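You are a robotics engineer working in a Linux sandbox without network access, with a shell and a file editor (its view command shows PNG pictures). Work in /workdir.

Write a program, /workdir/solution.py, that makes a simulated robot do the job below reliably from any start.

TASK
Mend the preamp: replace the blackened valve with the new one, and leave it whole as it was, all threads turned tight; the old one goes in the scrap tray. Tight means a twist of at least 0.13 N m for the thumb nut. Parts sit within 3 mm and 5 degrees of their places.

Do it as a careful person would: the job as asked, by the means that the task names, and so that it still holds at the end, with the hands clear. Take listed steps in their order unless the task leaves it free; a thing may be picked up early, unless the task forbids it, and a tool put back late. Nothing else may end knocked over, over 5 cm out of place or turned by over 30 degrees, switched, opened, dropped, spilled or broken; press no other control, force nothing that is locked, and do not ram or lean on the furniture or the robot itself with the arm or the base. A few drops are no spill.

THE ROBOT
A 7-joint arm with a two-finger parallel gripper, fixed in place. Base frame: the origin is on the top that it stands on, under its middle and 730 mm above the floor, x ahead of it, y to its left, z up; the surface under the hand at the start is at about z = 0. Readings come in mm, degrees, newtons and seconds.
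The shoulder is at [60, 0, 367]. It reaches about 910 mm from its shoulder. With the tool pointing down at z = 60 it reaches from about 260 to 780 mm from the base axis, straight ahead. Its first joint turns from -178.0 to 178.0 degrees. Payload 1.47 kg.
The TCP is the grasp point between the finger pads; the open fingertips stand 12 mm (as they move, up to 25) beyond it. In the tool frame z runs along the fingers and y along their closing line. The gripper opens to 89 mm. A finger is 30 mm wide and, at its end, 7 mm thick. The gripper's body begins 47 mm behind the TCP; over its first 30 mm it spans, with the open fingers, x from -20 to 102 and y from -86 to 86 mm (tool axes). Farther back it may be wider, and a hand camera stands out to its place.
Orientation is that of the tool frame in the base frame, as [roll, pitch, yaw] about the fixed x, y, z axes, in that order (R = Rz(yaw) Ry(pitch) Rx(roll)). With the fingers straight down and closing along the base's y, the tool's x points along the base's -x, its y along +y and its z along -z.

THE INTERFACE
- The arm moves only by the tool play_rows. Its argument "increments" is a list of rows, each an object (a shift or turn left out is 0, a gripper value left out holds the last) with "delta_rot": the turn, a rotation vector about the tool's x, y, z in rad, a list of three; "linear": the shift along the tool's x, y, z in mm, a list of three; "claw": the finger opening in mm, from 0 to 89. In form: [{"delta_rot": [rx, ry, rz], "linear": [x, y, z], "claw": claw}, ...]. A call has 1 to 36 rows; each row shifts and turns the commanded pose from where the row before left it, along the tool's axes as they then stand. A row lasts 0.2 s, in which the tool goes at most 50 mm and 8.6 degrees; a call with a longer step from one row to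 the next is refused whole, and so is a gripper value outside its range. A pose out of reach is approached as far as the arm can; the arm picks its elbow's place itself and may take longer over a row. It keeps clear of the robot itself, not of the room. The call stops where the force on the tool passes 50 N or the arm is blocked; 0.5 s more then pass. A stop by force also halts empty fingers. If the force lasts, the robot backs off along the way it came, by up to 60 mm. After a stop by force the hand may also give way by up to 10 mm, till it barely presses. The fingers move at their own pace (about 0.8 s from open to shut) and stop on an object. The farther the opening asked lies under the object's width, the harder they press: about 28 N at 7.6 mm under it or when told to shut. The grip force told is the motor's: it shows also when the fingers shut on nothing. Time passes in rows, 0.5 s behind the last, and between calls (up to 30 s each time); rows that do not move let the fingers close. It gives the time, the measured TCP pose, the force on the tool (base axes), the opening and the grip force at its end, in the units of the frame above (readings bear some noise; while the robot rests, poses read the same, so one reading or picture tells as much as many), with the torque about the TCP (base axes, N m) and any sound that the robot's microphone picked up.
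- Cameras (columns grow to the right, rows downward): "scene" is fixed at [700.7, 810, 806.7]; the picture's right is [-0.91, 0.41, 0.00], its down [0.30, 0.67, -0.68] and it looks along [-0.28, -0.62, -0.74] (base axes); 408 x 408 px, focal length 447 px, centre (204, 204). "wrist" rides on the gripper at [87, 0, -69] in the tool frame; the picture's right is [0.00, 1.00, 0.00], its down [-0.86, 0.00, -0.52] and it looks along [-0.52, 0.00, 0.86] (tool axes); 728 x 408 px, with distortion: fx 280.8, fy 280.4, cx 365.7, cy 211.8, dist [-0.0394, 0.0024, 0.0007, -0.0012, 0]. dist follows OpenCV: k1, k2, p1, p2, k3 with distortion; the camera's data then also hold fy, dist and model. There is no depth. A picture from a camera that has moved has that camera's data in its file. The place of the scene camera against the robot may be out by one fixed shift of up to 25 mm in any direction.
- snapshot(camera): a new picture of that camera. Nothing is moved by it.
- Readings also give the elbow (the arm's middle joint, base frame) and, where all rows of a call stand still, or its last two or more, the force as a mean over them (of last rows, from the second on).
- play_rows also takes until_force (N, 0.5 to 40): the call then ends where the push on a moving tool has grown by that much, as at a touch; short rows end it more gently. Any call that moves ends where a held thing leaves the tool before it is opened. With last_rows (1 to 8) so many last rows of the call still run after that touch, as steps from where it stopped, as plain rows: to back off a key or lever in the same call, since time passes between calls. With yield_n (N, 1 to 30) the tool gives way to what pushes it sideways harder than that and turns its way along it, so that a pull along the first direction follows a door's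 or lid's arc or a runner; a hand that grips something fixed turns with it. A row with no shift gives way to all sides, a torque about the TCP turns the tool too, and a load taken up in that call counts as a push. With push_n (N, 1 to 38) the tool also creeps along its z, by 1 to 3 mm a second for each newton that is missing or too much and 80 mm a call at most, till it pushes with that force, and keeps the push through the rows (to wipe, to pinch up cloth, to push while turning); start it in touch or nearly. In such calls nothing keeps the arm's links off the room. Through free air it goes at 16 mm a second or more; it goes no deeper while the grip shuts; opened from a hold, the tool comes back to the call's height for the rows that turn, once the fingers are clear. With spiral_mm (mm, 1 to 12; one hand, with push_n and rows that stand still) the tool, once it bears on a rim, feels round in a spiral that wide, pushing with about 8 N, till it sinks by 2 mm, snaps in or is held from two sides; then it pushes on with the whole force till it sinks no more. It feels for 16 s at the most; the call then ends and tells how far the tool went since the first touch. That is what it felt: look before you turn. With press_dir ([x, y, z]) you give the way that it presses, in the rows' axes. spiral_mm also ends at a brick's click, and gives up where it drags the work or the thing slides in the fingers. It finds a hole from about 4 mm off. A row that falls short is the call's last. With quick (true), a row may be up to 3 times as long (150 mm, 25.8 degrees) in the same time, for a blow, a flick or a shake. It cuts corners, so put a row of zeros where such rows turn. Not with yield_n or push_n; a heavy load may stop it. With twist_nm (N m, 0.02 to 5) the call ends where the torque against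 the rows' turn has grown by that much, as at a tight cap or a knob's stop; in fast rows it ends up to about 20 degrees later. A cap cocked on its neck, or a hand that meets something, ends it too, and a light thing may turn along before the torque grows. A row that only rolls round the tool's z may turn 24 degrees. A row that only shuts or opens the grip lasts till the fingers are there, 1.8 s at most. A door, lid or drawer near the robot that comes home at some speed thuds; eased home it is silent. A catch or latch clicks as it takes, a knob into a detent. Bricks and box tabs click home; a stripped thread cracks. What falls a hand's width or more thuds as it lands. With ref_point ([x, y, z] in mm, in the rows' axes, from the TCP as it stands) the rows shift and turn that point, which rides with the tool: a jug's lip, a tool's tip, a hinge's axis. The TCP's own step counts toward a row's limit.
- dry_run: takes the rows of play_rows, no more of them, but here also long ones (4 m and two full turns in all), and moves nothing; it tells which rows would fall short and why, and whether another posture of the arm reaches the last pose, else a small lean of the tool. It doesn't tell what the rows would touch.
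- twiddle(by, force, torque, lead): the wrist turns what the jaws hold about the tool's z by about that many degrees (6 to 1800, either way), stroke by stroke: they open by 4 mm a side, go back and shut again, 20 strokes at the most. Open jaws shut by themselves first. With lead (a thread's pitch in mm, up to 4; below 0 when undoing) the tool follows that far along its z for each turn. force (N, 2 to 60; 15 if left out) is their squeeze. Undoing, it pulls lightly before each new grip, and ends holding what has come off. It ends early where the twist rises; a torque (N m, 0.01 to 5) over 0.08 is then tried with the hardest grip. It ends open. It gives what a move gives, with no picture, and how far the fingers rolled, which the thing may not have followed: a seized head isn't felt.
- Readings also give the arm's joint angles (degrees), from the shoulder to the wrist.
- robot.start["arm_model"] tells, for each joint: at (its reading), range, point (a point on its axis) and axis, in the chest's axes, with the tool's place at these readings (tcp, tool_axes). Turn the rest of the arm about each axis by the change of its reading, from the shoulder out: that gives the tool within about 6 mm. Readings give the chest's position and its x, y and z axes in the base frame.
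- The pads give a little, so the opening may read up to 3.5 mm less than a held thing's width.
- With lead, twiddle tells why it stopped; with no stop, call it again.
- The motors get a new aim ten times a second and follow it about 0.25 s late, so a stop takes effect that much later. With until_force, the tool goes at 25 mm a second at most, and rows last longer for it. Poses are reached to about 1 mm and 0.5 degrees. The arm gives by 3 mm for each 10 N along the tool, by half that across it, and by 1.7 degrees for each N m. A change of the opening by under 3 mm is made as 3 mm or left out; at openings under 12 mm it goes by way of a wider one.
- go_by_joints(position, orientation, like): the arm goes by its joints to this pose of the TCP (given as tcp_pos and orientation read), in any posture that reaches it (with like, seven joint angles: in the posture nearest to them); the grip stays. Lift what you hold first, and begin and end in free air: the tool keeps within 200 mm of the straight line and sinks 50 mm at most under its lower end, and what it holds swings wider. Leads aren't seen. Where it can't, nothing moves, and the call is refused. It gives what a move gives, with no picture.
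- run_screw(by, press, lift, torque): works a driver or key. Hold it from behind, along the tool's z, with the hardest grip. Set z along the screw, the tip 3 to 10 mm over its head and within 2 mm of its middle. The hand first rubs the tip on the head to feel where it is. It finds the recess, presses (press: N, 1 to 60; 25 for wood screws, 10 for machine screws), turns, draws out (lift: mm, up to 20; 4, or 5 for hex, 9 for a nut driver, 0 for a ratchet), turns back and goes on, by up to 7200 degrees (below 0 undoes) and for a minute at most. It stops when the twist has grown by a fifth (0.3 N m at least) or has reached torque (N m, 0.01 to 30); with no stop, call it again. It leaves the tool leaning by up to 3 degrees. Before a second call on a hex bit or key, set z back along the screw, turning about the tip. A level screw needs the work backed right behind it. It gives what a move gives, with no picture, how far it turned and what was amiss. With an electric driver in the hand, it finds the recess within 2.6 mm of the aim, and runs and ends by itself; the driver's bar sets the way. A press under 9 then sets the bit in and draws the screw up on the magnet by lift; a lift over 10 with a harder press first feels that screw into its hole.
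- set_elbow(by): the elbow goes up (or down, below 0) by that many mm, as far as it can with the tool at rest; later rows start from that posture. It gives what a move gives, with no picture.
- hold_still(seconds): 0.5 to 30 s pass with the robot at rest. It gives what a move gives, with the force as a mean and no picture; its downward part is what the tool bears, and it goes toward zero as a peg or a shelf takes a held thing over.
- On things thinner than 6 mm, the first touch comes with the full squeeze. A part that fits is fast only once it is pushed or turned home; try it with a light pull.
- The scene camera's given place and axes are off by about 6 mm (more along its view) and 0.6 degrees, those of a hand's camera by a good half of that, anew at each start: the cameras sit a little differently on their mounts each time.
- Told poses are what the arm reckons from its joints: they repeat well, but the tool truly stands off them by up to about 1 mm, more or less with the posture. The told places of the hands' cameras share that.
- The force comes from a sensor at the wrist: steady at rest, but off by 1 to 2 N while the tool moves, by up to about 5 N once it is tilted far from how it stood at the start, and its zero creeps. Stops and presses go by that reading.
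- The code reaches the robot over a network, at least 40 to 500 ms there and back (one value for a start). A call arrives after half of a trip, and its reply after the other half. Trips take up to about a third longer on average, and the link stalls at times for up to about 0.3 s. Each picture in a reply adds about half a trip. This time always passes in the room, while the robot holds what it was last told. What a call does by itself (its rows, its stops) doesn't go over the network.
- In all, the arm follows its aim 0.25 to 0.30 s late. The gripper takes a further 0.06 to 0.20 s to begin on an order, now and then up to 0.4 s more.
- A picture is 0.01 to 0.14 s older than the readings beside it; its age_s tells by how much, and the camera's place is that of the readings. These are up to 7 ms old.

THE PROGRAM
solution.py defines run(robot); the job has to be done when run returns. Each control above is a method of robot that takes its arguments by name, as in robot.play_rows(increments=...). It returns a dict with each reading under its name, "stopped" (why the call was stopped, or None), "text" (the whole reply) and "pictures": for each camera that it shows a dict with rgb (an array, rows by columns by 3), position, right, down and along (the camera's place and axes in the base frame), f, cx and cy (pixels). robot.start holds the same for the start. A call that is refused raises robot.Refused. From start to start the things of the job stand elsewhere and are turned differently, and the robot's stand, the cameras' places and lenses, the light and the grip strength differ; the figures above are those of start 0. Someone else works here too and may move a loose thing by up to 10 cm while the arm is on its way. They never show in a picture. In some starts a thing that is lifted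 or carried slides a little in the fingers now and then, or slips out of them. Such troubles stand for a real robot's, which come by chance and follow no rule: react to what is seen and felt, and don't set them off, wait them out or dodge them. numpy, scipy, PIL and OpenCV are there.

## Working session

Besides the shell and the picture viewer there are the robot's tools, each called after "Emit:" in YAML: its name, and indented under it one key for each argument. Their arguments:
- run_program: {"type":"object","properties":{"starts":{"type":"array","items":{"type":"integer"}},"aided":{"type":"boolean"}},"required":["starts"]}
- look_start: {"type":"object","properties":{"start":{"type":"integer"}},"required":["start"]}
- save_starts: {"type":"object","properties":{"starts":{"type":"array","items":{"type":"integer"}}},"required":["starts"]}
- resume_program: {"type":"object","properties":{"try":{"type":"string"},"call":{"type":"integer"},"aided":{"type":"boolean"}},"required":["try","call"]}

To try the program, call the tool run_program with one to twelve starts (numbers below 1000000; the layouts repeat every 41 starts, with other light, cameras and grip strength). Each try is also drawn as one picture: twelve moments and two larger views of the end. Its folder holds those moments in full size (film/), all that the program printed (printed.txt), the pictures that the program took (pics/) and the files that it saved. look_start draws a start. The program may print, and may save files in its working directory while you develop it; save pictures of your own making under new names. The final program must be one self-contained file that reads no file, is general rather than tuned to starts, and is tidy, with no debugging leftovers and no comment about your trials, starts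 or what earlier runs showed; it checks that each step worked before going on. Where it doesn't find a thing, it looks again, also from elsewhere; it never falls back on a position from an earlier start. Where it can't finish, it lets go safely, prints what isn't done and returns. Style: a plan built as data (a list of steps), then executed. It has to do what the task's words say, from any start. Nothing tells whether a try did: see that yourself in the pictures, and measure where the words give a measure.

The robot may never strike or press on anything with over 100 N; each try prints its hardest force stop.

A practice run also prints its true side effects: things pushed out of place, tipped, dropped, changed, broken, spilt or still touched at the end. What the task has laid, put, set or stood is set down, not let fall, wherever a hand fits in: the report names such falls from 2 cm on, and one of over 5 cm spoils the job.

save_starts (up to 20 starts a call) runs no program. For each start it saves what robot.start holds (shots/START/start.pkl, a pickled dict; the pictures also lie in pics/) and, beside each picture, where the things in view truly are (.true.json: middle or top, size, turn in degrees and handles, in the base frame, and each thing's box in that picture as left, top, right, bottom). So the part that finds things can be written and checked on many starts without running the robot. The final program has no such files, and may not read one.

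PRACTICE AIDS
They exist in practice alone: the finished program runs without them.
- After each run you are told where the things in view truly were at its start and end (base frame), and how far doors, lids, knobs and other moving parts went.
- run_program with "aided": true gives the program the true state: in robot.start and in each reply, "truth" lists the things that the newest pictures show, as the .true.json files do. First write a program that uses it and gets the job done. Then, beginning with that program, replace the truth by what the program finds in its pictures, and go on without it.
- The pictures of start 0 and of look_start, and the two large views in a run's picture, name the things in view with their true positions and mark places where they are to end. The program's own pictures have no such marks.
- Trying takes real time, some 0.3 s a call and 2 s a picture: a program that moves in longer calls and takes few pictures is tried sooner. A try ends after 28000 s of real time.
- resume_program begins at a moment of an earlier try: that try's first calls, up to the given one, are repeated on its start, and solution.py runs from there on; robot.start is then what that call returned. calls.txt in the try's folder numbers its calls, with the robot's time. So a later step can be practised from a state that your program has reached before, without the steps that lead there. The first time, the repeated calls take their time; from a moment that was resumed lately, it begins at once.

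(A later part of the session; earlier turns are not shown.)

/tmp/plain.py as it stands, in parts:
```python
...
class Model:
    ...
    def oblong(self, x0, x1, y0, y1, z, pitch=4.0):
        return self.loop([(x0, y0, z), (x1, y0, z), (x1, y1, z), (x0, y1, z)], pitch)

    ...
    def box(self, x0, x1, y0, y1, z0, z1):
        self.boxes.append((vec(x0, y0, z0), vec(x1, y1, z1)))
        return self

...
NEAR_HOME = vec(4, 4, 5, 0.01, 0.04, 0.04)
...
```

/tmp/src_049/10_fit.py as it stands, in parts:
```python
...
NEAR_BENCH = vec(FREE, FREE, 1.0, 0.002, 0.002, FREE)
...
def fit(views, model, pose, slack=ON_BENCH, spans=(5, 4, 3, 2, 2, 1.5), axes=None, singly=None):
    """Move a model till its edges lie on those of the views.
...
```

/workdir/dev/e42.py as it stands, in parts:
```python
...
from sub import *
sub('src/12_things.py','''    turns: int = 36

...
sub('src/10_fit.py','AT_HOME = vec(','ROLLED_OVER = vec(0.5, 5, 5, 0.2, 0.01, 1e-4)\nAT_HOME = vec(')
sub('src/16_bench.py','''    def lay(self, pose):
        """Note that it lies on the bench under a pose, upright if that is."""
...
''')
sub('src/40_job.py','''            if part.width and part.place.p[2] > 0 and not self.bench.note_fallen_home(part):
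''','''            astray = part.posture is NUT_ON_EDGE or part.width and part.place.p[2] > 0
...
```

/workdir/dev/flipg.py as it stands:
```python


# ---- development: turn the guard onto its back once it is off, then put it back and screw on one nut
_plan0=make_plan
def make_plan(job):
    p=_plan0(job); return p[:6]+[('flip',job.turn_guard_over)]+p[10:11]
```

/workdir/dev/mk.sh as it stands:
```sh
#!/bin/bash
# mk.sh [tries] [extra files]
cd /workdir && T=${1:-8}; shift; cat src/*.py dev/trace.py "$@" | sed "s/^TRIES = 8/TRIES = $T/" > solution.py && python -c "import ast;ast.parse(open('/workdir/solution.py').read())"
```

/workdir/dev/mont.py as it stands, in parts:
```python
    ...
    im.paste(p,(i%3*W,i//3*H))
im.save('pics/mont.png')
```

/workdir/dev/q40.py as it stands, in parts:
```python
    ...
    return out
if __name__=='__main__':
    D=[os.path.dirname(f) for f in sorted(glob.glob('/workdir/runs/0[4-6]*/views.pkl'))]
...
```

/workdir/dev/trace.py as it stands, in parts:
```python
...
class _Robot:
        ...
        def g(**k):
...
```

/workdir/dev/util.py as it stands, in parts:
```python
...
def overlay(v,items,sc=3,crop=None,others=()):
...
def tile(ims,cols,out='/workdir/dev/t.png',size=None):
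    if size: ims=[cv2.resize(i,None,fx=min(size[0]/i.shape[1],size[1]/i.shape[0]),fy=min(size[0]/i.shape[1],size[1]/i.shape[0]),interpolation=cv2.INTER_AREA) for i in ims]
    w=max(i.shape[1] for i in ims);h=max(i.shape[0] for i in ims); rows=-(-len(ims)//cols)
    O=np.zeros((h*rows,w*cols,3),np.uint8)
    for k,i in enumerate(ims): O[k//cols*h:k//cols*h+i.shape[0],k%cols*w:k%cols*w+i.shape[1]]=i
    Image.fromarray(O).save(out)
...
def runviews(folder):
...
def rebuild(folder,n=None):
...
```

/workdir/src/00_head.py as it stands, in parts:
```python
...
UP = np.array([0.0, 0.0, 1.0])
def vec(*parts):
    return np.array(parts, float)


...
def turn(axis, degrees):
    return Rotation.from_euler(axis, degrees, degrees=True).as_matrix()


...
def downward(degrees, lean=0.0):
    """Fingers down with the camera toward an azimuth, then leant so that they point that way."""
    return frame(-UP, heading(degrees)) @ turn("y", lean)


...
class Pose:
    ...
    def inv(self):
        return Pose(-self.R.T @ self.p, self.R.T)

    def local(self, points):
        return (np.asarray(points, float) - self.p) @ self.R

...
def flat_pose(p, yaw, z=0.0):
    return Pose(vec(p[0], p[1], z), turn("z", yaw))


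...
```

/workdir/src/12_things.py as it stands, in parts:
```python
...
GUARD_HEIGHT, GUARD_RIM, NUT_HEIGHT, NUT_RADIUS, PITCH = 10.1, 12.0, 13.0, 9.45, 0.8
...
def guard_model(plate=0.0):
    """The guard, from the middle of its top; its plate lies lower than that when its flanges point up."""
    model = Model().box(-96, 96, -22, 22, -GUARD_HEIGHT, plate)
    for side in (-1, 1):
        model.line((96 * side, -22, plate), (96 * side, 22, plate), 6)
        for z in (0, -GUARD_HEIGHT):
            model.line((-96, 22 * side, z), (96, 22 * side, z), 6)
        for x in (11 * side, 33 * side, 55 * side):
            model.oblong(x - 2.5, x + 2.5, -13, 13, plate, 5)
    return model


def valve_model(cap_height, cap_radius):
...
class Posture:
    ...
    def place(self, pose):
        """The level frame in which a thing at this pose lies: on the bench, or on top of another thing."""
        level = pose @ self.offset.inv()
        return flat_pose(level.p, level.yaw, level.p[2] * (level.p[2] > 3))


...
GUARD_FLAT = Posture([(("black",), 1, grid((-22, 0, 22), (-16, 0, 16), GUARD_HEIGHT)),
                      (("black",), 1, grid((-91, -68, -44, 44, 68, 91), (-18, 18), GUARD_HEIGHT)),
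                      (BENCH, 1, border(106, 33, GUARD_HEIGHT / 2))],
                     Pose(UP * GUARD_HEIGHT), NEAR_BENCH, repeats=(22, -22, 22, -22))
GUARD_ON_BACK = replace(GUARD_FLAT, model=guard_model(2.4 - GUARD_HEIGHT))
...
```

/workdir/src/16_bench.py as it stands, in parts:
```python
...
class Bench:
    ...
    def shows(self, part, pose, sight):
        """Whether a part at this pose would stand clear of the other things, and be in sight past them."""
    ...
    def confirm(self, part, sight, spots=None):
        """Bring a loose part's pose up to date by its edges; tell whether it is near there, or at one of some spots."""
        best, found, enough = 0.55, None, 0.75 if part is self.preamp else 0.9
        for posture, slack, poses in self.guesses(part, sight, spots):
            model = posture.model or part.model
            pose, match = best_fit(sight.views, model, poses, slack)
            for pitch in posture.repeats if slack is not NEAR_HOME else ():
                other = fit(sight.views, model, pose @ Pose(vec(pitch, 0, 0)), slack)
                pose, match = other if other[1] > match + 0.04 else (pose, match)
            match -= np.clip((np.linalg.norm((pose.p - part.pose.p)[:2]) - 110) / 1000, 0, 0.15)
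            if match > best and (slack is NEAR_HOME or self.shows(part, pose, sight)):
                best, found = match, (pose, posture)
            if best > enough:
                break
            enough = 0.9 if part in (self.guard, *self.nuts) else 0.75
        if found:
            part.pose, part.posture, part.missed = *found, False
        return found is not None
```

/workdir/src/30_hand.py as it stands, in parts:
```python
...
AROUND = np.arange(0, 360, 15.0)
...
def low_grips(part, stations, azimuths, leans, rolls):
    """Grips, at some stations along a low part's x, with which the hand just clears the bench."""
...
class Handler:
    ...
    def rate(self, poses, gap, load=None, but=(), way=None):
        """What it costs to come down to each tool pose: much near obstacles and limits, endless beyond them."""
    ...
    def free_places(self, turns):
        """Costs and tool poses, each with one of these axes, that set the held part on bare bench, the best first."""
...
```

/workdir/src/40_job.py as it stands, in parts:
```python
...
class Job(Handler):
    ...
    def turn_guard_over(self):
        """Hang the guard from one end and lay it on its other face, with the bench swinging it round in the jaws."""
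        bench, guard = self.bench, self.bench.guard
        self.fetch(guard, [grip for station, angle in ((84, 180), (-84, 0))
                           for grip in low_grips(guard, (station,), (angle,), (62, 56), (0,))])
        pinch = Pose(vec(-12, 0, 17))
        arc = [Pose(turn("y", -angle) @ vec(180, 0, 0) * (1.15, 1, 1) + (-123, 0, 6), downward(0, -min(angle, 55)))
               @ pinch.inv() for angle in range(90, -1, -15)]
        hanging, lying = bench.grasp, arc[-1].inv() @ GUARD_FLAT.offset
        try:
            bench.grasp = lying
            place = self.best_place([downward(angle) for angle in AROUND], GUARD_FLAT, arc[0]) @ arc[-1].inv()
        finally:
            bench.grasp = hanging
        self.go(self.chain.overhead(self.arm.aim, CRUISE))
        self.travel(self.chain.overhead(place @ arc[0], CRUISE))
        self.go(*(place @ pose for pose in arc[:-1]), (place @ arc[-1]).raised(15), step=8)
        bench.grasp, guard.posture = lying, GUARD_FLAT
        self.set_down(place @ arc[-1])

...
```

```bash
cd /workdir; cat > dev/gt <<'E'
#!/bin/bash
# guard story of a try
sed -n "/^== ${2:-flip}/,\$p" /workdir/runs/$1/trace.txt | grep "best(.*) 214\|seen guard\|FAILED\|^==\|grip<shut_on\|grip<release\|grasp \[" | sed -e 's/, /,/g' -e 's/  */ /g' -e 's/ 214 match//' -e 's/ moved \[[^ ]* \?[^ ]* [^ ]* \?\([^ ]*\)\] .*/ /' -e 's/ moved .*//' -e 's/ az .*gap/ gap/' | tr -d '\n' | sed -e 's/ *best//g' -e 's/\(#[0-9]\|==\)/\n\1/g' -e 's/ seen guard/ SG/g' -e 's/FAILED/\n   FAILED/g' | cut -c1-${W:-330}; echo
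E
chmod +x dev/gt; dev/gt 066_start176; echo ------; dev/gt 066_start414; echo -----; dev/gt 066_start411
```

```text
== flip 10(1) 0.86(1) 0.34(1) 0.87(45) 0.47(45) 0.71(45) 0.40(45) 0.66(45) 0.44(45) 0.55(45) 0.40(45) 0.67(45) 0.38  SG True [377.91 287.9 10.49] 179.82 
#176 315.80 grip<shut_on<close_on [378.4,288.1,25.9] gap 43.90 
#187 334.60 grip<release<set_down [378.9,306.4,26.6] gap 59.50(1) 0.99  SG True [378.54 306.06 9.61] 135.12 
#197 356.30 grip<shut_on<close_on [312.1,372.5,27.3] gap 43.90 
#210 389.20 grip<release<set_down [452.4,281.2,24.0] gap 59.50 
== put the guard back 16(1) 0.46(1) 0.53(45) 0.45(45) 0.64(45) 0.28(45) 0.32(45) 0.58(45) 0.70(45) 0.54(45) 0.71(45) 0.45(45) 0.75  SG True [365.89 305.86 2.36] -14.97 
#219 408.90 grip<shut_on<close_on [366.2,306.2,25.9] gap 43.90(24) 0.68  grasp [-1.65 -0.07 25.68] [180. 0.14 -0.01] vs home(4) 0.56  grasp [-0.2 0.11 23.21] [-179.99 0.16 -0.51] vs home [ 1.64 -3.92 11.99]
#235 431.70 grip<release<let_go [562.3,416.2,129.6] gap 60.40 

------

== flip 8(1) 0.99  SG True [521.75 323.93 9.91] -134.65 
#178 296.30 grip<shut_on<close_on [522.0,324.0,26.0] gap 43.90 
#189 315.20 grip<release<set_down [504.4,288.0,26.7] gap 59.50(1) 0.99  SG True [504.69 287.71 10.24] 150.02 
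#199 333.40 grip<shut_on<close_on [422.8,335.2,26.6] gap 43.90 
#212 361.50 grip<release<set_down [481.5,256.5,24.4] gap 59.50 
== put the guard back 11(1) 0.55(1) 0.54(45) 0.67(45) 0.77(45) 0.53(45) 0.61(45) 0.31(45) 0.31(45) 0.45(45) 0.52(45) 0.36(45) 0.32  SG True [416.04 322.29 9.19] -44.89  
   FAILED the guard doesn't lie as it did(1) 0.98  SG True [416.55 321.91 8.58] -44.98(1) 0.77(1) 0.61(45) 0.80(45) 0.78(45) 0.67(45) 0.60(45) 0.62(45) 0.57(45) 0.56(45) 0.49(45) 0.54(45) 0.54  SG True [412.21 326.36 9.03] -44.84  
   FAILED the guard doesn't lie as it did(1) 0.75  SG True [416.75 321.79 1.98] -44.91(1) 0.62(1) 0.81(45) 0.45(45) 0.59  SG True [416.12 322.05 9.78] -44.93  
   FAILED the guard doesn't lie as it did(1) 0.95 SG True [416.36 322.18 8.5 ] -44.96(1) 0.94  SG True [416.08 322.47 10.3 ] -44.85 
#281 486.60 grip<shut_on<close_on [417.0,321.5,29.3] gap 43.90  
   FAILED the arm was stopped on its way: stopped in row 3: the held thing left the tool; the commanded pose is now the measured one 
   FAILED the guard slipped out of the jaws(1) 0.46(1) 0.40(1) 0.97  SG True [395.83 317.89 4.04] -50.69(1) 0.57(1) 0.94  SG True [394.88 318.8 10.08] -50.61  
   FAILED the guard doesn't lie as it did(1) 0.96  SG True [395.25 318.56 8.22] -50.74(1) 0.66(1) 0.61(45) 0.63(45) 0.64(45) 0.52(45) 0.57(45) 0.61(45) 0.53(45) 0.50(45) 0.47(45) 0.24(45) 0.26  SG True [394.88 318.75 9.72] -50.62 
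#327 564.90 grip<shut_on<close_on [394.4,319.4,29.8] gap 43.90 
#338 586.70 grip<release<set_down [522.4,432.8,30.5] gap 60.10(1) 0.79(1) 0.67(45) 0.74(45) 0.80(45) 0.67(45) 0.69(45) 0.62(45) 0.57(45) 0.61(45) 0.56(45) 0.45(45) 0.44  SG True [522.16 430.9 9.95] -134.73 
#348 608.70 grip<shut_on<close_on [455.5,363.6,26.4] gap 43.90  
   FAILED the robot refused: it found no way there; nothing moved 
   FAILED the robot refused: it found no way there; nothing moved
#363 639.40 grip<release<set_down [336.2,323.9,24.6] gap 59.50(1) 0.97  SG True [431.96 323.64 10.18] 179.91 
#372 657.20 grip<shut_on<close_on [432.0,323.8,25.5] gap 43.90  grasp [ 0.12 -0.03 15.06] [-179.99 0.03 -179.91] vs home grasp [-0.08 -0.02 15.29] [-179.99 0.06 -179.92] vs home [-0.49 3.62 12.01]
#388 676.90 grip<release<let_go [625.2,159.6,121.1] gap 59.50 

-----

== flip 7(1) 0.26(1) 0.27(45) 0.58(45) 0.35(4) 0.97  SG True [542.97 163.05 10.69] -135.39(1) 0.97  SG True [542. 163.92 10.33] -135.05(1) 1.00  SG True [542.47 163.78 10.74] -135.17 
#184 317.40 grip<shut_on<close_on [573.6,195.0,29.3] gap 44.00 
#195 341.70 grip<release<set_down [624.9,293.0,30.0] gap 59.60(1) 0.99  SG True [593.72 324.03 11.27] 135.34 
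#206 363.00 grip<shut_on<close_on [526.3,390.1,26.3] gap 44.00 
#219 396.00 grip<release<set_down [604.8,141.7,25.2] gap 59.60 
== put the guard back 13(1) 0.52(1) 0.41(45) 0.40(45) 0.58(45) 0.59(45) 0.58(45) 0.56(45) 0.58(45) 0.47(45) 0.57  SG True [628.17 226.16 3.84] -105.36 
#228 417.20 grip<shut_on<close_on [627.9,226.7,26.1] gap 44.00  
   FAILED the arm was stopped on its way: stopped in row 3: the held thing left the tool; the commanded pose is now the measured one 
   FAILED the guard slipped out of the jaws(1) 0.84(1) 0.81(45) 0.84(45) 0.83(45) 0.66(45) 0.65(45) 0.56(45) 0.56(45) 0.51(45) 0.49(45) 0.50(45) 0.51  SG True [627.27 226.51 6.99] -103.37(1) 0.62(1) 0.90(45) 0.51(45) 0.51(45) 0.57(45) 0.58(45) 0.42(45) 0.65  SG True [627.11 225.84 10.17] -103.38  
   FAILED the guard doesn't lie as it did(1) 0.84(45) 0.85(45) 0.67(45) 0.56(45) 0.52(45) 0.51  SG True [626.79 226.06 9.08] -103.40(1) 0.89(1) 0.53(45) 0.74(45) 0.83(45) 0.67(45) 0.75(45) 0.44  SG True [625.69 225.22 1.97] -103.18  
   FAILED the guard doesn't lie as it did(1) 0.82(45) 0.84(45) 0.64(45) 0.56(45) 0.57(45) 0.50 SG True [627.15 226.35 7.07] -103.11(1) 0.45(1) 0.94  SG True [627.32 225.41 9.98] -103.46  
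   FAILED the guard doesn't lie as it did(1) 0.82(45) 0.83(45) 0.65(45) 0.56(45) 0.51(45) 0.51  SG True [626.77 226.25 9.21] -103.31(1) 0.93  SG True [627.39 225.38 10.15] -103.61 
#314 605.30 grip<shut_on<close_on [621.7,201.9,29.7] gap 44.00 
#325 630.30 grip<release<set_down [505.5,412.6,30.8] gap 60.10(1) 0.74(1) 0.68(45) 0.77(37) 0.86(45) 0.75(45) 0.69(45) 0.57(45) 0.74(45) 0.61(45) 0.58(45) 0.21(45) 0.22  SG True [521.22 397.49 10.28] 134.97 
#334 655.70 grip<shut_on<close_on [454.6,465.0,27.0] gap 44.00 
#347 689.90 grip<release<set_down [605.6,141.4,25.1] gap 59.60(1) 0.99  SG True [631.11 235.96 10.27] -105.45 
#356 706.10 grip<shut_on<close_on [624.3,212.4,29.4] gap 44.00 
#367 727.60 grip<release<set_down [641.7,167.3,30.3] gap 59.60(1) 0.97  SG True [648.48 145.46 10.45] 104.99 
#376 745.60 grip<shut_on<close_on [648.0,145.9,25.4] gap 44.00  grasp [ 0.4 -0.03 14.97] [ 180. 0.19 -179.96] vs home grasp [ 0.43 -0.01 14.9 ] [ 179.98 0.24 -179.95] vs home [-0.56 3.4 12. ]
#392 766.00 grip<release<let_go [442.0,264.3,120.9] gap 59.60 
```

```bash
cd /workdir && W=140 dev/ctx 066 417 'FAILED the jaws missed' 9 0; echo; W=150 dev/ctx 066 420 'FAILED the arm was stopped on its way: stopped in row 2: the arm was bl' 7 0; echo; W=140 dev/ctx 066 425 'FAILED there is no room' 6 0; sed -n '/^== flip/,$p' runs/066_start420/trace.txt | grep -B4 "FAILED the guard slipped" | cut -c1-130
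```

```text
 best(45) 214 match 0.46 moved [-2.01 7.52 0.39] [ 0.01 -0.05 1.84]
 fit 214 match 0.37 moved [ 0.41 0.44 -0.09] [ 0.02 -0.06 0.41]
 fit 214 match 0.57 moved [ 0.91 -0.4 -0.61] [ 0.05 -0.05 0.64]
 fit 214 match 0.52 moved [-0.4 0.61 0.54] [ 0.03 -0.06 0.25]
 fit 214 match 0.62 moved [ 0.13 -0.27 -0.1 ] [0.02 0.01 0.19]
 seen guard True [579.88 356.4 9.59] -44.98 
#242 463.90 come_down<close_on<pick_up [492.9,443.6,42.9] az -45.10 q7 135 F [-0.2,-0.4,-0.1] Mz 0.02 gap 60.40 
#243 466.40 touch<touch<come_down uf6 [513.4,423.2,27.3] az -45.00 q7 136 F [-0.1,0.2,-0.1] Mz -0.02 gap 60.40 
#244 468.00 grip<shut_on<close_on [513.5,423.0,26.6] az -44.90 q7 136 F [-0.1,-0.2,0.0] Mz 0.00 gap 0.00 
 FAILED the jaws missed the guard

#246 422.90 touch<touch<come_down uf6 [4.5,428.0,26.4] az -45.00 q7 168 F [-0.2,0.3,-0.3] Mz -0.02 gap 60.10 
#247 424.60 grip<shut_on<close_on [4.5,427.9,26.4] az -44.90 q7 168 F [-0.3,0.4,-0.3] Mz -0.03 gap 43.90 
 hold [30.13 -0. 90.99] [-179.62 62.07 -179.57]
#248 425.50 pick_up<fetch<turn_guard_over [4.6,427.9,36.6] az -44.90 q7 168 F [0.2,0.3,-1.3] Mz -0.06 gap 43.90 
#249 426.50 pick_up<fetch<turn_guard_over [-23.1,456.1,48.1] az -45.00 q7 165 F [0.3,0.2,-1.4] Mz -0.06 gap 43.90 
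#250 429.30 turn_guard_over [-23.2,455.8,229.7] az -44.90 q7 160 F [0.3,0.2,-1.4] Mz -0.06 gap 43.90 
#251 430.20 travel<turn_guard_over [-24.0,457.6,233.7] az -45.40 q7 160 F [-0.8,1.1,0.2] Mz -0.04 gap 43.90 STOP stopped in row 2: the arm was blocked
 FAILED the arm was stopped on its way: stopped in row 2: the arm was blocked (arm near the robot's body)

#187 376.60 come_down<close_on<pick_up [493.9,184.9,58.7] az -45.20 q7 68 F [-0.1,0.6,-0.3] Mz 0.01 gap 59.70 
#188 379.40 touch<touch<come_down uf6 [493.8,185.6,25.2] az -45.20 q7 68 F [0.0,0.7,-0.4] Mz 0.01 gap 59.70 
#189 381.50 grip<shut_on<close_on [493.9,185.6,25.4] az -45.20 q7 68 F [0.4,0.4,-0.2] Mz 0.02 gap 44.10 
 hold [-0.22 0. 15.11] [-180. 0.1 -179.8]
#190 383.00 pick_up<seize<fetch [493.7,185.5,35.8] az -45.20 q7 68 F [0.0,0.6,-1.2] Mz 0.01 gap 44.10 
#191 384.30 pick_up<seize<fetch [493.5,185.1,71.0] az -45.20 q7 68 F [0.0,0.8,-0.7] Mz 0.01 gap 44.10 
 FAILED there is no room to set the guard down
#203 REFUSED it found no way there; nothing moved {'position': [350.0, 387.0, 230.0], 'like': [69.0, 45.0, 0.0, 77.0, -30.0, 105.0
   FAILED the robot refused: it found no way there; nothing moved
#204 343.50 swing<travel<turn_guard_over  [350.7, 386.2, 229.8] az 104.90 q7 -20 F [0.7, 0.2, -0.9] Mz -0.08 gap 0.00 STOP stopped
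   FAILED the arm didn't get there: stopped in row 24: the held thing left the tool; the commanded pose is now the measured one
   FAILED the guard slipped out of the jaws
--
#283 491.90 grip<shut_on<close_on  [6.9, 422.4, 26.8] az -45.30 q7 168 F [0.0, 0.4, -0.5] Mz -0.04 gap 43.90  stops so far: 1
   hold [29.51  0.   91.15] [-179.97   62.03 -179.97]
#284 493.30 pick_up<fetch<turn_guard_over  [6.8, 422.3, 36.3] az -45.30 q7 168 F [0.0, 0.3, -0.4] Mz -0.05 gap 23.10 STOP stopped 
   FAILED the arm was stopped on its way: stopped in row 3: the held thing left the tool; the commanded pose is now the measured o
   FAILED the guard slipped out of the jaws
```

```bash
cd /workdir && cat > dev/q41.py <<'E'
import sys; sys.path.insert(0,'dev')
from util import *
def seen(d):
    last=None; out=[]
    for l in open(d+'/trace.txt'):
        if l.rstrip().endswith(' look'): last=int(l.split()[0][1:])
        if l.startswith('   seen guard True'): out.append((last,[float(x) for x in l.replace('[',' ').replace(']',' ').split()[3:7]]))
    return out
if __name__=='__main__':
    ims=[]
    for r,ns in (('066_start176',[216]),('066_start414',[218,345]),('066_start417',[241])):
        d='/workdir/runs/'+r; V=runviews(d)
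        for n0 in ns:
            n,(x,y,z,yaw)=min(seen(d),key=lambda s:abs(s[0]-n0)); v=V[n]; p=flat_pose((x,y),yaw,10.1); m=GUARD_ON_BACK.model
            res=[fit([v],m,p@flat_pose((a,0),0),NEAR_BENCH) for a in range(-48,49,3)]
            pose,match=max(res,key=lambda e:e[1]); print(r,n,round(match,2),p.local(pose.p))
            ims.append(overlay(v,[(m,pose)],3,'auto'))
    tile([np.clip(255*(i/255.)**0.6,0,255).astype(np.uint8) for i in ims],4,'pics/mont.png',(380,900))
E
OMP_NUM_THREADS=1 OPENBLAS_NUM_THREADS=1 python3 dev/q41.py; grep -n "def find_edges" -A26 src/10_fit.py
```

```text
066_start176 216 0.8 [-0.18 -1.29 -0.5 ]
066_start414 218 0.79 [ 0.06 -0.01 -0.7 ]
066_start414 345 0.8 [ 0.04 -0.   -0.11]
066_start417 241 0.77 [-0.08 -0.4  -0.36]
251:def find_edges(view, uv, normals, span):
252-    """The offset along each normal to the likeliest edge within a span, and its strength."""
253-    steps = np.arange(-span - 1.5, span + 1.6, 0.5)
254-    tangents = normals[:, ::-1] * (1, -1)
255-    lines = uv[:, None] + steps[:, None] * normals[:, None]
256-    profile = sum(view.sample(view.tone, lines + side * tangents[:, None]) for side in (-0.8, 0, 0.8)) / 3
257-    slope = np.linalg.norm(profile[:, 2:] - profile[:, :-2], axis=2)
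258-    before, middle, after = slope[:, :-2], slope[:, 1:-1], slope[:, 2:]
259-    offsets = steps[2:-2]
260-    score = np.where((middle >= before) & (middle > after), np.sqrt(middle), 0)
261-    score = score * np.exp(-0.5 * (offsets / (0.8 * span)) ** 2)
262-    at = np.arange(len(uv)), score.argmax(1)
263-    bend = np.minimum(before[at] - 2 * middle[at] + after[at], -1e-6)
264-    offset = offsets[at[1]] + np.clip(0.25 * (before[at] - after[at]) / bend, -0.25, 0.25)
265-    return offset, np.where(score[at] > 0, middle[at], 0)
266-
267-
268-def edge_rows(view, model, pose, span):
269-    """A model's visible edge points: their offsets in pixels, weights and derivatives.
270-
271-    The derivatives are by the model's pose and by the camera's mount, each in its own axes.
272-    """
273-    camera = view.camera
274-    eye = pose.local(camera.p)
275-    points, tangents = model.edges(eye)
276-    world = pose(points)
277-    keep = view.shows(world, margin=span + 2, owner=model) & ~model.hides(eye, points)
```

View /workdir/pics/mont.png

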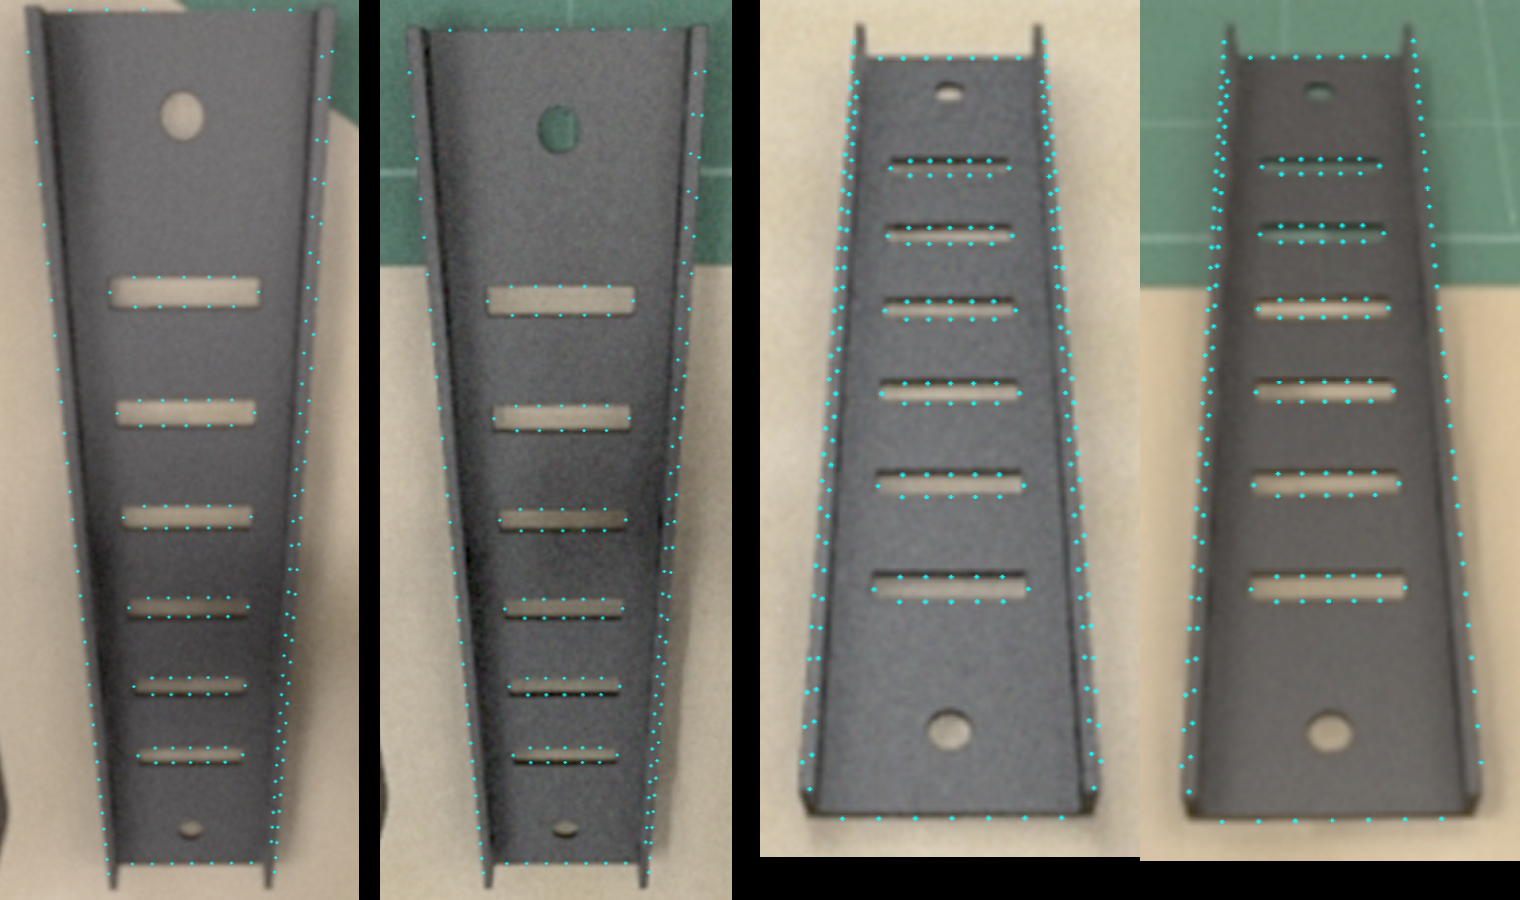

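```bash
cd /workdir && python3 - <<'E'
import sys; sys.path.insert(0,'dev'); from sub import sub
sub('src/12_things.py','''        for x in (11 * side, 33 * side, 55 * side):
            model.oblong(x - 2.5, x + 2.5, -13, 13, plate, 5)
''','''        for x in (11 * side, 33 * side, 55 * side):
            model.oblong(x - 2.5, x + 2.5, -13, 13, plate, 5)
        if plate:
            model.box(-96, 96, *sorted(side * vec(20, 22)), plate, 0)
''')
E
export OMP_NUM_THREADS=1 OPENBLAS_NUM_THREADS=1; python3 dev/q41.py; dev/gt 066_start417 | sed -n '/jaws missed/,+2p' | cut -c1-200; sed -n 90,100p dev/util.py | cut -c1-220
cat > dev/q42.py <<'E'
import sys; sys.path.insert(0,'dev')
from util import *
from multiprocessing import Pool
def one(r):
    t=open(f'/workdir/runs/{r}/trace.txt').read().split('== flip')[0]; n=max(int(l.split()[0][1:]) for l in t.split('\n') if l.rstrip().endswith(' look'))
    J=rebuild(r,n); J=J[0] if isinstance(J,tuple) else J; b=J.bench; g=b.guard
    b.held=g; g.posture=GUARD_FLAT; b.grasp=Pose(UP*15.5,turn('x',180)); J.arm.gap=44
    places=J.free_places([downward(a) for a in AROUND])[:1200:2]; costs,poses=zip(*places); costs=vec(*costs)
    F=[GUARD_FLAT.place(p@b.grasp) for p in poses]; out=[]
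    for lean in (62,55,48,40):
        grip=low_grips(g,(84,),(180,),(lean,),(0,))[0][1]; c=costs+J.rate([f@grip for f in F],g.opening); out.append(f'+{lean}:{np.isfinite(c).sum()}/{c.min():.1f}')
    for lean in (55,62,70,78):
        grip=Pose(vec(-123,0,186),downward(0,-lean))@Pose(vec(12,0,-17)); c=costs+J.rate([f@grip for f in F],g.opening); out.append(f'-{lean}:{np.isfinite(c).sum()}/{c.min():.1f}')
    return r+' '+' '.join(out)
if __name__=='__main__':
    for l in Pool(2).imap(one,[f'066_start{s}' for s in (425,420,176,411,405,409,414,417)]): print(l,flush=True)
E
timeout 550 python3 dev/q42.py
```

```text
066_start176 216 0.97 [-0.07 -1.34 -0.23]
066_start414 218 0.95 [ 0.45 -0.11 -0.07]
066_start414 345 0.99 [-1.31 -0.17 -0.13]
066_start417 241 0.92 [-0.01 -0.46 -0.51]
   FAILED the jaws missed the guard(1) 0.06(45) 0.83(45) 0.63(45) 0.67(45) 0.43(45) 0.49  SG True [667.65 387.11 8.96] -42.66(1) 0.83(1) 0.49(45) 0.49(45) 0.58(45) 0.46(45) 0.58(45) 0.53(45) 0.61(45) 
#267 524.50 grip<shut_on<close_on [667.9,387.0,29.8] gap 44.00  
   FAILED the robot refused: it found no way there; nothing moved
        for p in b.parts:
            if p.pose: p.posture=p.postures[0] if 'valve' not in p.name else STANDING if p.pose.tilt<30 else LYING
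        b.held=next((p for p in b.parts if p.name==v.r['held']),None); b.grasp=v.held and v.grasp
    nxt=[k for k in ns if k>S[-1]]; setparts(V[nxt[0]] if nxt else v)
    b.wood=wood_hues([V[k] for k in S]); b.ground=Ground(Sight([V[k] for k in S],b.wood),b.things()); setparts(v)
    J.arm.aim=J.arm.pose=v.tool; J.arm.gap=v.r['gap']; J.views=[V[k] for k in S]; J.V=V
    return J
def mapimage(J,marks=()):
    g=J.bench.ground; S=Sight(J.views,J.bench.wood)
    col=np.zeros((len(g.cells),3)); w=np.zeros(len(g.cells))
    for v in J.views:
066_start425 +62:0/inf +55:0/inf +48:2/4.4 +40:6/3.3 -55:59/0.1 -62:59/0.2 -70:59/0.2 -78:55/0.2
066_start420 +62:4/3.5 +55:5/3.6 +48:19/2.9 +40:36/1.2 -55:215/0.1 -62:193/0.1 -70:171/0.1 -78:140/0.1
066_start176 +62:58/0.5 +55:75/0.5 +48:90/0.5 +40:100/0.5 -55:191/0.2 -62:191/0.2 -70:191/0.2 -78:191/0.2
066_start411 +62:6/3.6 +55:10/3.6 +48:13/3.1 +40:24/2.8 -55:243/0.8 -62:220/0.8 -70:202/0.8 -78:186/0.8
066_start405 +62:139/0.3 +55:177/0.3 +48:192/0.1 +40:205/0.1 -55:323/0.1 -62:321/0.1 -70:315/0.1 -78:302/0.1
066_start409 +62:73/0.2 +55:105/0.2 +48:179/0.1 +40:243/0.1 -55:448/0.1 -62:409/0.1 -70:375/0.1 -78:346/0.1
066_start414 +62:82/0.3 +55:130/0.2 +48:190/0.1 +40:272/0.1 -55:434/0.1 -62:388/0.1 -70:352/0.1 -78:329/0.1
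066_start417 +62:87/0.6 +55:131/0.6 +48:162/0.6 +40:198/0.6 -55:477/0.2 -62:405/0.2 -70:355/0.2 -78:324/0.2
```

```bash
cd /workdir && export OMP_NUM_THREADS=1 OPENBLAS_NUM_THREADS=1; sed -i 's/for lean in (62,55,48,40)/for lean in (35,30,22,15)/; s/for lean in (55,62,70,78)/for lean in (82,90,97)/; s/(425,420,176,411,405,409,414,417)/(425,420,176,411)/' dev/q42.py; timeout 550 python3 dev/q42.py; timeout 300 python3 dev/q40.py | head -9
```

```text
066_start425 +35:9/2.7 +30:13/2.6 +22:28/1.7 +15:34/0.6 -82:54/0.2 -90:42/0.7 -97:13/0.8
066_start420 +35:48/1.1 +30:63/0.8 +22:100/0.4 +15:122/0.3 -82:126/0.2 -90:102/0.2 -97:59/0.2
066_start176 +35:108/0.4 +30:118/0.4 +22:141/0.4 +15:151/0.4 -82:191/0.2 -90:184/0.2 -97:143/0.2
066_start411 +35:41/2.7 +30:68/2.7 +22:119/1.1 +15:144/1.4 -82:177/0.8 -90:150/0.8 -97:97/0.8
228
063_start176 678 64 0.57 0.97 10.2 9.8
065_start176 254 61 0.57 0.92 9.5 9.8
066_start176 216 61 0.62 0.96 9.7 9.9
065_start176 234 61 0.59 0.92 9.7 9.7
065_start400 299 64 0.61 0.94 9.4 9.8
063_start176 706 60 0.62 0.94 9.8 9.7
065_start411 226 64 0.67 0.98 9.6 10.0
066_start411 251 61 0.63 0.93 9.8 10.5
```

```bash
cd /workdir && python3 - <<'E'
import sys; sys.path.insert(0,'dev'); from sub import sub
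sub('src/16_bench.py','''            if match > best and (slack is NEAR_HOME or self.shows(part, pose, sight)):
''','''            sunk = part is self.guard and pose.p[2] < GUARD_HEIGHT - 3.5  # That is the plate of one on its back.
            if match > best and not sunk and (slack is NEAR_HOME or self.shows(part, pose, sight)):
''')
sub('src/40_job.py','(angle,), (62, 56), (0,))])','(angle,), (30, 36), (0,))])','pinch = Pose(vec(-12, 0, 17))','pinch = Pose(vec(-10, 0, 19))',
'''        arc = [Pose(turn("y", -angle) @ vec(180, 0, 0) * (1.15, 1, 1) + (-123, 0, 6), downward(0, -min(angle, 55)))
               @ pinch.inv() for angle in range(90, -1, -15)]
''','''        arc = [Pose(turn("y", -angle) @ vec(180, 0, 0) * (1.15, 1, 1) + (-123, 0, 6), downward(0, -lean)) @ pinch.inv()
               for angle, lean in ((90, 82), (75, 82), (60, 70), (45, 52), (30, 35), (15, 17), (0, 0))]
''')
E
dev/mk.sh 8 dev/flipg.py && awk 'length>120' src/*.py | wc -l
```

```text
0
```

Emit:
run_program:
  starts: [176,425,420,411,414,430]

```text
start 176: the program ran to its end; ended at 925 s after 439 calls; force stops 0; side effects: none; picture: runs/067_start176/film.png
truly, at the start (base frame, mm): valve preamp middle [559.0, 398.0, 58.0], turned 171.0 degrees; valve guard middle [562.0, 416.0, 100.0], turned 171.0 degrees; valve middle [592.0, 411.0, 61.0], turned 171.0 degrees; valve middle [705.0, 211.0, 15.0], turned 91.0 degrees; thumb nut middle [643.0, 403.0, 112.0], turned 171.0 degrees; thumb nut middle [481.0, 429.0, 112.0], turned 171.0 degrees; blackened valve middle [533.0, 421.0, 61.0], turned 171.0 degrees; scrap tray top [517.0, 161.0, 4.0], turned -135.0 degrees; scrap tray middle [517.0, 161.0, 13.0], turned -135.0 degrees
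truly, at the end (base frame, mm): valve preamp middle [559.0, 398.0, 58.0], turned 171.0 degrees; valve guard middle [347.0, 247.0, 22.0], turned -42.0 degrees; valve middle [592.0, 411.0, 61.0], turned 171.0 degrees; valve middle [705.0, 211.0, 15.0], turned 91.0 degrees; thumb nut middle [432.0, 269.0, 7.0], turned -15.0 degrees; thumb nut middle [396.0, 414.0, 7.0], turned 21.0 degrees; blackened valve middle [533.0, 421.0, 61.0], turned 171.0 degrees; scrap tray top [493.0, 175.0, 4.0], turned -143.0 degrees
Trying to put the guard back: the guard doesn't lie as it did.
Trying to put the guard back: the guard isn't where it was.
Trying to put the guard back: the guard isn't where it was.
Trying to put the guard back: the guard doesn't lie as it did.
Trying to put the guard back: the guard isn't where it was.
Trying to put the guard back: the jaws missed the guard.
Trying to put the guard back: the guard isn't where it was.
Trying to put the guard back: can't find the guard.
Not done: put the guard back.

start 425: the program ran to its end; ended at 707 s after 344 calls; force stops 0; side effects: none; picture: runs/067_start425/film.png
truly, at the start (base frame, mm): valve preamp middle [524.0, 371.0, 58.0], turned -155.0 degrees; valve guard middle [516.0, 388.0, 100.0], turned -155.0 degrees; valve middle [543.0, 401.0, 61.0], turned -155.0 degrees; valve middle [649.0, 501.0, 15.0], turned 130.0 degrees; thumb nut middle [590.0, 423.0, 112.0], turned -155.0 degrees; thumb nut middle [442.0, 352.0, 112.0], turned -155.0 degrees; blackened valve middle [489.0, 375.0, 61.0], turned -155.0 degrees; scrap tray top [690.0, 252.0, 4.0], turned -137.0 degrees
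truly, at the end (base frame, mm): valve preamp middle [524.0, 372.0, 58.0], turned -154.0 degrees; valve guard middle [534.0, 123.0, 5.0], turned 149.0 degrees; valve middle [543.0, 401.0, 61.0], turned -154.0 degrees; valve middle [649.0, 501.0, 15.0], turned 130.0 degrees; thumb nut middle [485.0, 504.0, 7.0], turned 42.0 degrees; thumb nut middle [360.0, 378.0, 7.0], turned 57.0 degrees; blackened valve middle [489.0, 375.0, 61.0], turned -154.0 degrees; scrap tray top [690.0, 252.0, 4.0], turned -137.0 degrees; noise module middle [520.0, 61.0, 26.0], turned -124.0 degrees; modular synth case middle [351.0, 2.0, 22.0], turned -135.0 degrees; scrap tray middle [690.0, 252.0, 13.0], turned -137.0 degrees; preamp leaflet middle [855.0, 130.0, 133.0], turned -131.0 degrees; modular synth leaflet middle [512.0, -243.0, 133.0], turned -135.0 degrees
Trying to flip: the guard slipped out of the jaws.
Trying to flip: the fingers met something at the guard.
Trying to flip: the fingers met something at the guard.
Trying to flip: the fingers met something at the guard.
Trying to flip: the fingers met something at the guard.
Trying to flip: the fingers met something at the guard.
Trying to flip: the fingers met something at the guard.
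Trying to flip: the fingers met something at the guard.
Not done: flip; put the guard back.

start 420: the program ran to its end; ended at 455 s after 268 calls; force stops 0; side effects: none; picture: runs/067_start420/film.png
truly, at the start (base frame, mm): valve preamp middle [129.0, 612.0, 58.0], turned -82.0 degrees; valve guard middle [111.0, 609.0, 100.0], turned -82.0 degrees; valve middle [107.0, 639.0, 61.0], turned -82.0 degrees; valve middle [282.0, 747.0, 15.0], turned -141.0 degrees; thumb nut middle [99.0, 690.0, 112.0], turned -82.0 degrees; thumb nut middle [123.0, 528.0, 112.0], turned -82.0 degrees; blackened valve middle [115.0, 579.0, 61.0], turned -82.0 degrees; scrap tray top [206.0, 401.0, 4.0], turned -45.0 degrees; scrap tray middle [206.0, 401.0, 13.0], turned -45.0 degrees; noise module middle [377.0, 223.0, 26.0], turned -93.0 degrees
truly, at the end (base frame, mm): valve preamp middle [129.0, 612.0, 58.0], turned -82.0 degrees; valve guard middle [111.0, 609.0, 100.0], turned -82.0 degrees; valve middle [107.0, 639.0, 61.0], turned -82.0 degrees; valve middle [282.0, 747.0, 15.0], turned -141.0 degrees; thumb nut middle [270.0, 576.0, 7.0], turned 154.0 degrees; thumb nut middle [72.0, 433.0, 7.0], turned 152.0 degrees; blackened valve middle [115.0, 579.0, 61.0], turned -82.0 degrees; scrap tray top [206.0, 401.0, 4.0], turned -45.0 degrees; scrap tray middle [206.0, 401.0, 13.0], turned -45.0 degrees; valve block middle [347.0, 665.0, 10.0], turned -90.0 degrees; preamp leaflet middle [530.0, 484.0, 133.0], turned -93.0 degrees
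Trying to put the guard back: the guard doesn't lie as it did.
The preamp is mended.

start 411: the program ran to its end; ended at 713 s after 384 calls; force stops 0; side effects: none; picture: runs/067_start411/film.png
truly, at the start (base frame, mm): valve preamp middle [451.0, 250.0, 58.0], turned -146.0 degrees; valve guard middle [441.0, 265.0, 100.0], turned -146.0 degrees; valve middle [466.0, 281.0, 61.0], turned -146.0 degrees; valve middle [572.0, 70.0, 15.0], turned -62.0 degrees; thumb nut middle [510.0, 310.0, 112.0], turned -146.0 degrees; thumb nut middle [373.0, 219.0, 112.0], turned -146.0 degrees; blackened valve middle [416.0, 248.0, 61.0], turned -146.0 degrees; scrap tray top [495.0, -35.0, 4.0], turned -135.0 degrees; scrap tray middle [495.0, -35.0, 13.0], turned -135.0 degrees; noise module middle [424.0, -109.0, 26.0], turned -138.0 degrees; preamp leaflet middle [719.0, -94.0, 133.0], turned -134.0 degrees; valve block middle [716.0, 225.0, 10.0], turned -135.0 degrees
truly, at the end (base frame, mm): valve preamp middle [451.0, 250.0, 58.0], turned -146.0 degrees; valve guard middle [442.0, 265.0, 100.0], turned -147.0 degrees; valve middle [466.0, 281.0, 61.0], turned -146.0 degrees; valve middle [572.0, 70.0, 15.0], turned -62.0 degrees; thumb nut middle [612.0, 360.0, 7.0], turned 40.0 degrees; thumb nut middle [412.0, 360.0, 7.0], turned 41.0 degrees; blackened valve middle [416.0, 248.0, 61.0], turned -146.0 degrees; scrap tray top [495.0, -35.0, 4.0], turned -135.0 degrees; valve block middle [716.0, 225.0, 10.0], turned -135.0 degrees; scrap tray middle [495.0, -35.0, 13.0], turned -135.0 degrees; noise module middle [424.0, -109.0, 26.0], turned -138.0 degrees
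Trying to put the guard back: the guard doesn't lie as it did.
Trying to put the guard back: the guard slipped out of the jaws.
Trying to put the guard back: the guard doesn't lie as it did.
Trying to put the guard back: the guard doesn't lie as it did.
The preamp is mended.

start 414: the program ran to its end; ended at 505 s after 292 calls; force stops 0; side effects: none; picture: runs/067_start414/film.png
truly, at the start (base frame, mm): valve preamp middle [637.0, 146.0, 58.0], turned -136.0 degrees; valve guard middle [625.0, 159.0, 100.0], turned -136.0 degrees; valve middle [646.0, 180.0, 61.0], turned -136.0 degrees; valve middle [785.0, 377.0, 15.0], turned 101.0 degrees; thumb nut middle [684.0, 216.0, 112.0], turned -136.0 degrees; thumb nut middle [566.0, 103.0, 112.0], turned -136.0 degrees; blackened valve middle [603.0, 139.0, 61.0], turned -136.0 degrees; scrap tray top [430.0, 122.0, 4.0], turned 41.0 degrees; modular synth leaflet middle [406.0, -349.0, 133.0], turned -135.0 degrees; noise module middle [424.0, -38.0, 26.0], turned -138.0 degrees; modular synth case middle [245.0, -104.0, 22.0], turned -135.0 degrees; preamp leaflet middle [734.0, -7.0, 133.0], turned -134.0 degrees; screw block middle [139.0, -316.0, 8.0], turned -135.0 degrees
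truly, at the end (base frame, mm): valve preamp middle [637.0, 147.0, 58.0], turned -136.0 degrees; valve guard middle [625.0, 160.0, 100.0], turned 44.0 degrees; valve middle [646.0, 180.0, 61.0], turned -136.0 degrees; valve middle [785.0, 377.0, 15.0], turned 101.0 degrees; thumb nut middle [612.0, 305.0, 7.0], turned 81.0 degrees; thumb nut middle [522.0, 198.0, 7.0], turned 62.0 degrees; blackened valve middle [603.0, 139.0, 61.0], turned -136.0 degrees; scrap tray top [432.0, 121.0, 4.0], turned 42.0 degrees; preamp leaflet middle [734.0, -7.0, 133.0], turned -134.0 degrees; valve block middle [715.0, 296.0, 10.0], turned -135.0 degrees; scrap tray middle [432.0, 121.0, 13.0], turned 42.0 degrees; noise module middle [424.0, -38.0, 26.0], turned -138.0 degrees
Trying to flip: the guard slipped out of the jaws.
Trying to put the guard back: the guard doesn't lie as it did.
The preamp is mended.

start 430: the program ran to its end; ended at 940 s after 566 calls; force stops 0; side effects: none; picture: runs/067_start430/film.png
truly, at the start (base frame, mm): valve preamp middle [550.0, 286.0, 58.0], turned -107.0 degrees; valve guard middle [533.0, 291.0, 100.0], turned -107.0 degrees; valve middle [542.0, 320.0, 61.0], turned -107.0 degrees; valve middle [638.0, 464.0, 15.0], turned -116.0 degrees; thumb nut middle [557.0, 370.0, 112.0], turned -107.0 degrees; thumb nut middle [509.0, 213.0, 112.0], turned -107.0 degrees; blackened valve middle [524.0, 262.0, 61.0], turned -107.0 degrees; scrap tray top [636.0, 106.0, 4.0], turned -135.0 degrees; modular synth case middle [387.0, -33.0, 22.0], turned -135.0 degrees; modular synth leaflet middle [547.0, -278.0, 133.0], turned -135.0 degrees; noise module middle [566.0, 33.0, 26.0], turned -138.0 degrees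; scrap tray middle [636.0, 106.0, 13.0], turned -135.0 degrees; screw block middle [281.0, -245.0, 8.0], turned -135.0 degrees
truly, at the end (base frame, mm): valve preamp middle [550.0, 286.0, 58.0], turned -107.0 degrees; valve guard middle [414.0, 379.0, 5.0], turned -135.0 degrees; valve middle [541.0, 320.0, 61.0], turned -107.0 degrees; valve middle [638.0, 464.0, 15.0], turned -116.0 degrees; thumb nut middle [504.0, 450.0, 7.0], turned 74.0 degrees; thumb nut middle [432.0, 306.0, 7.0], turned 110.0 degrees; blackened valve middle [524.0, 263.0, 61.0], turned -107.0 degrees; scrap tray top [636.0, 106.0, 4.0], turned -135.0 degrees
Trying to flip: there is no room to set the guard down.
Trying to flip: there is no room to set the guard down.
Trying to flip: there is no room to set the guard down.
Trying to flip: there is no room to set the guard down.
Trying to flip: there is no room to set the guard down.
Trying to flip: there is no room to set the guard down.
Trying to flip: there is no room to set the guard down.
Trying to flip: there is no room to set the guard down.
Not done: flip; put the guard back.
```

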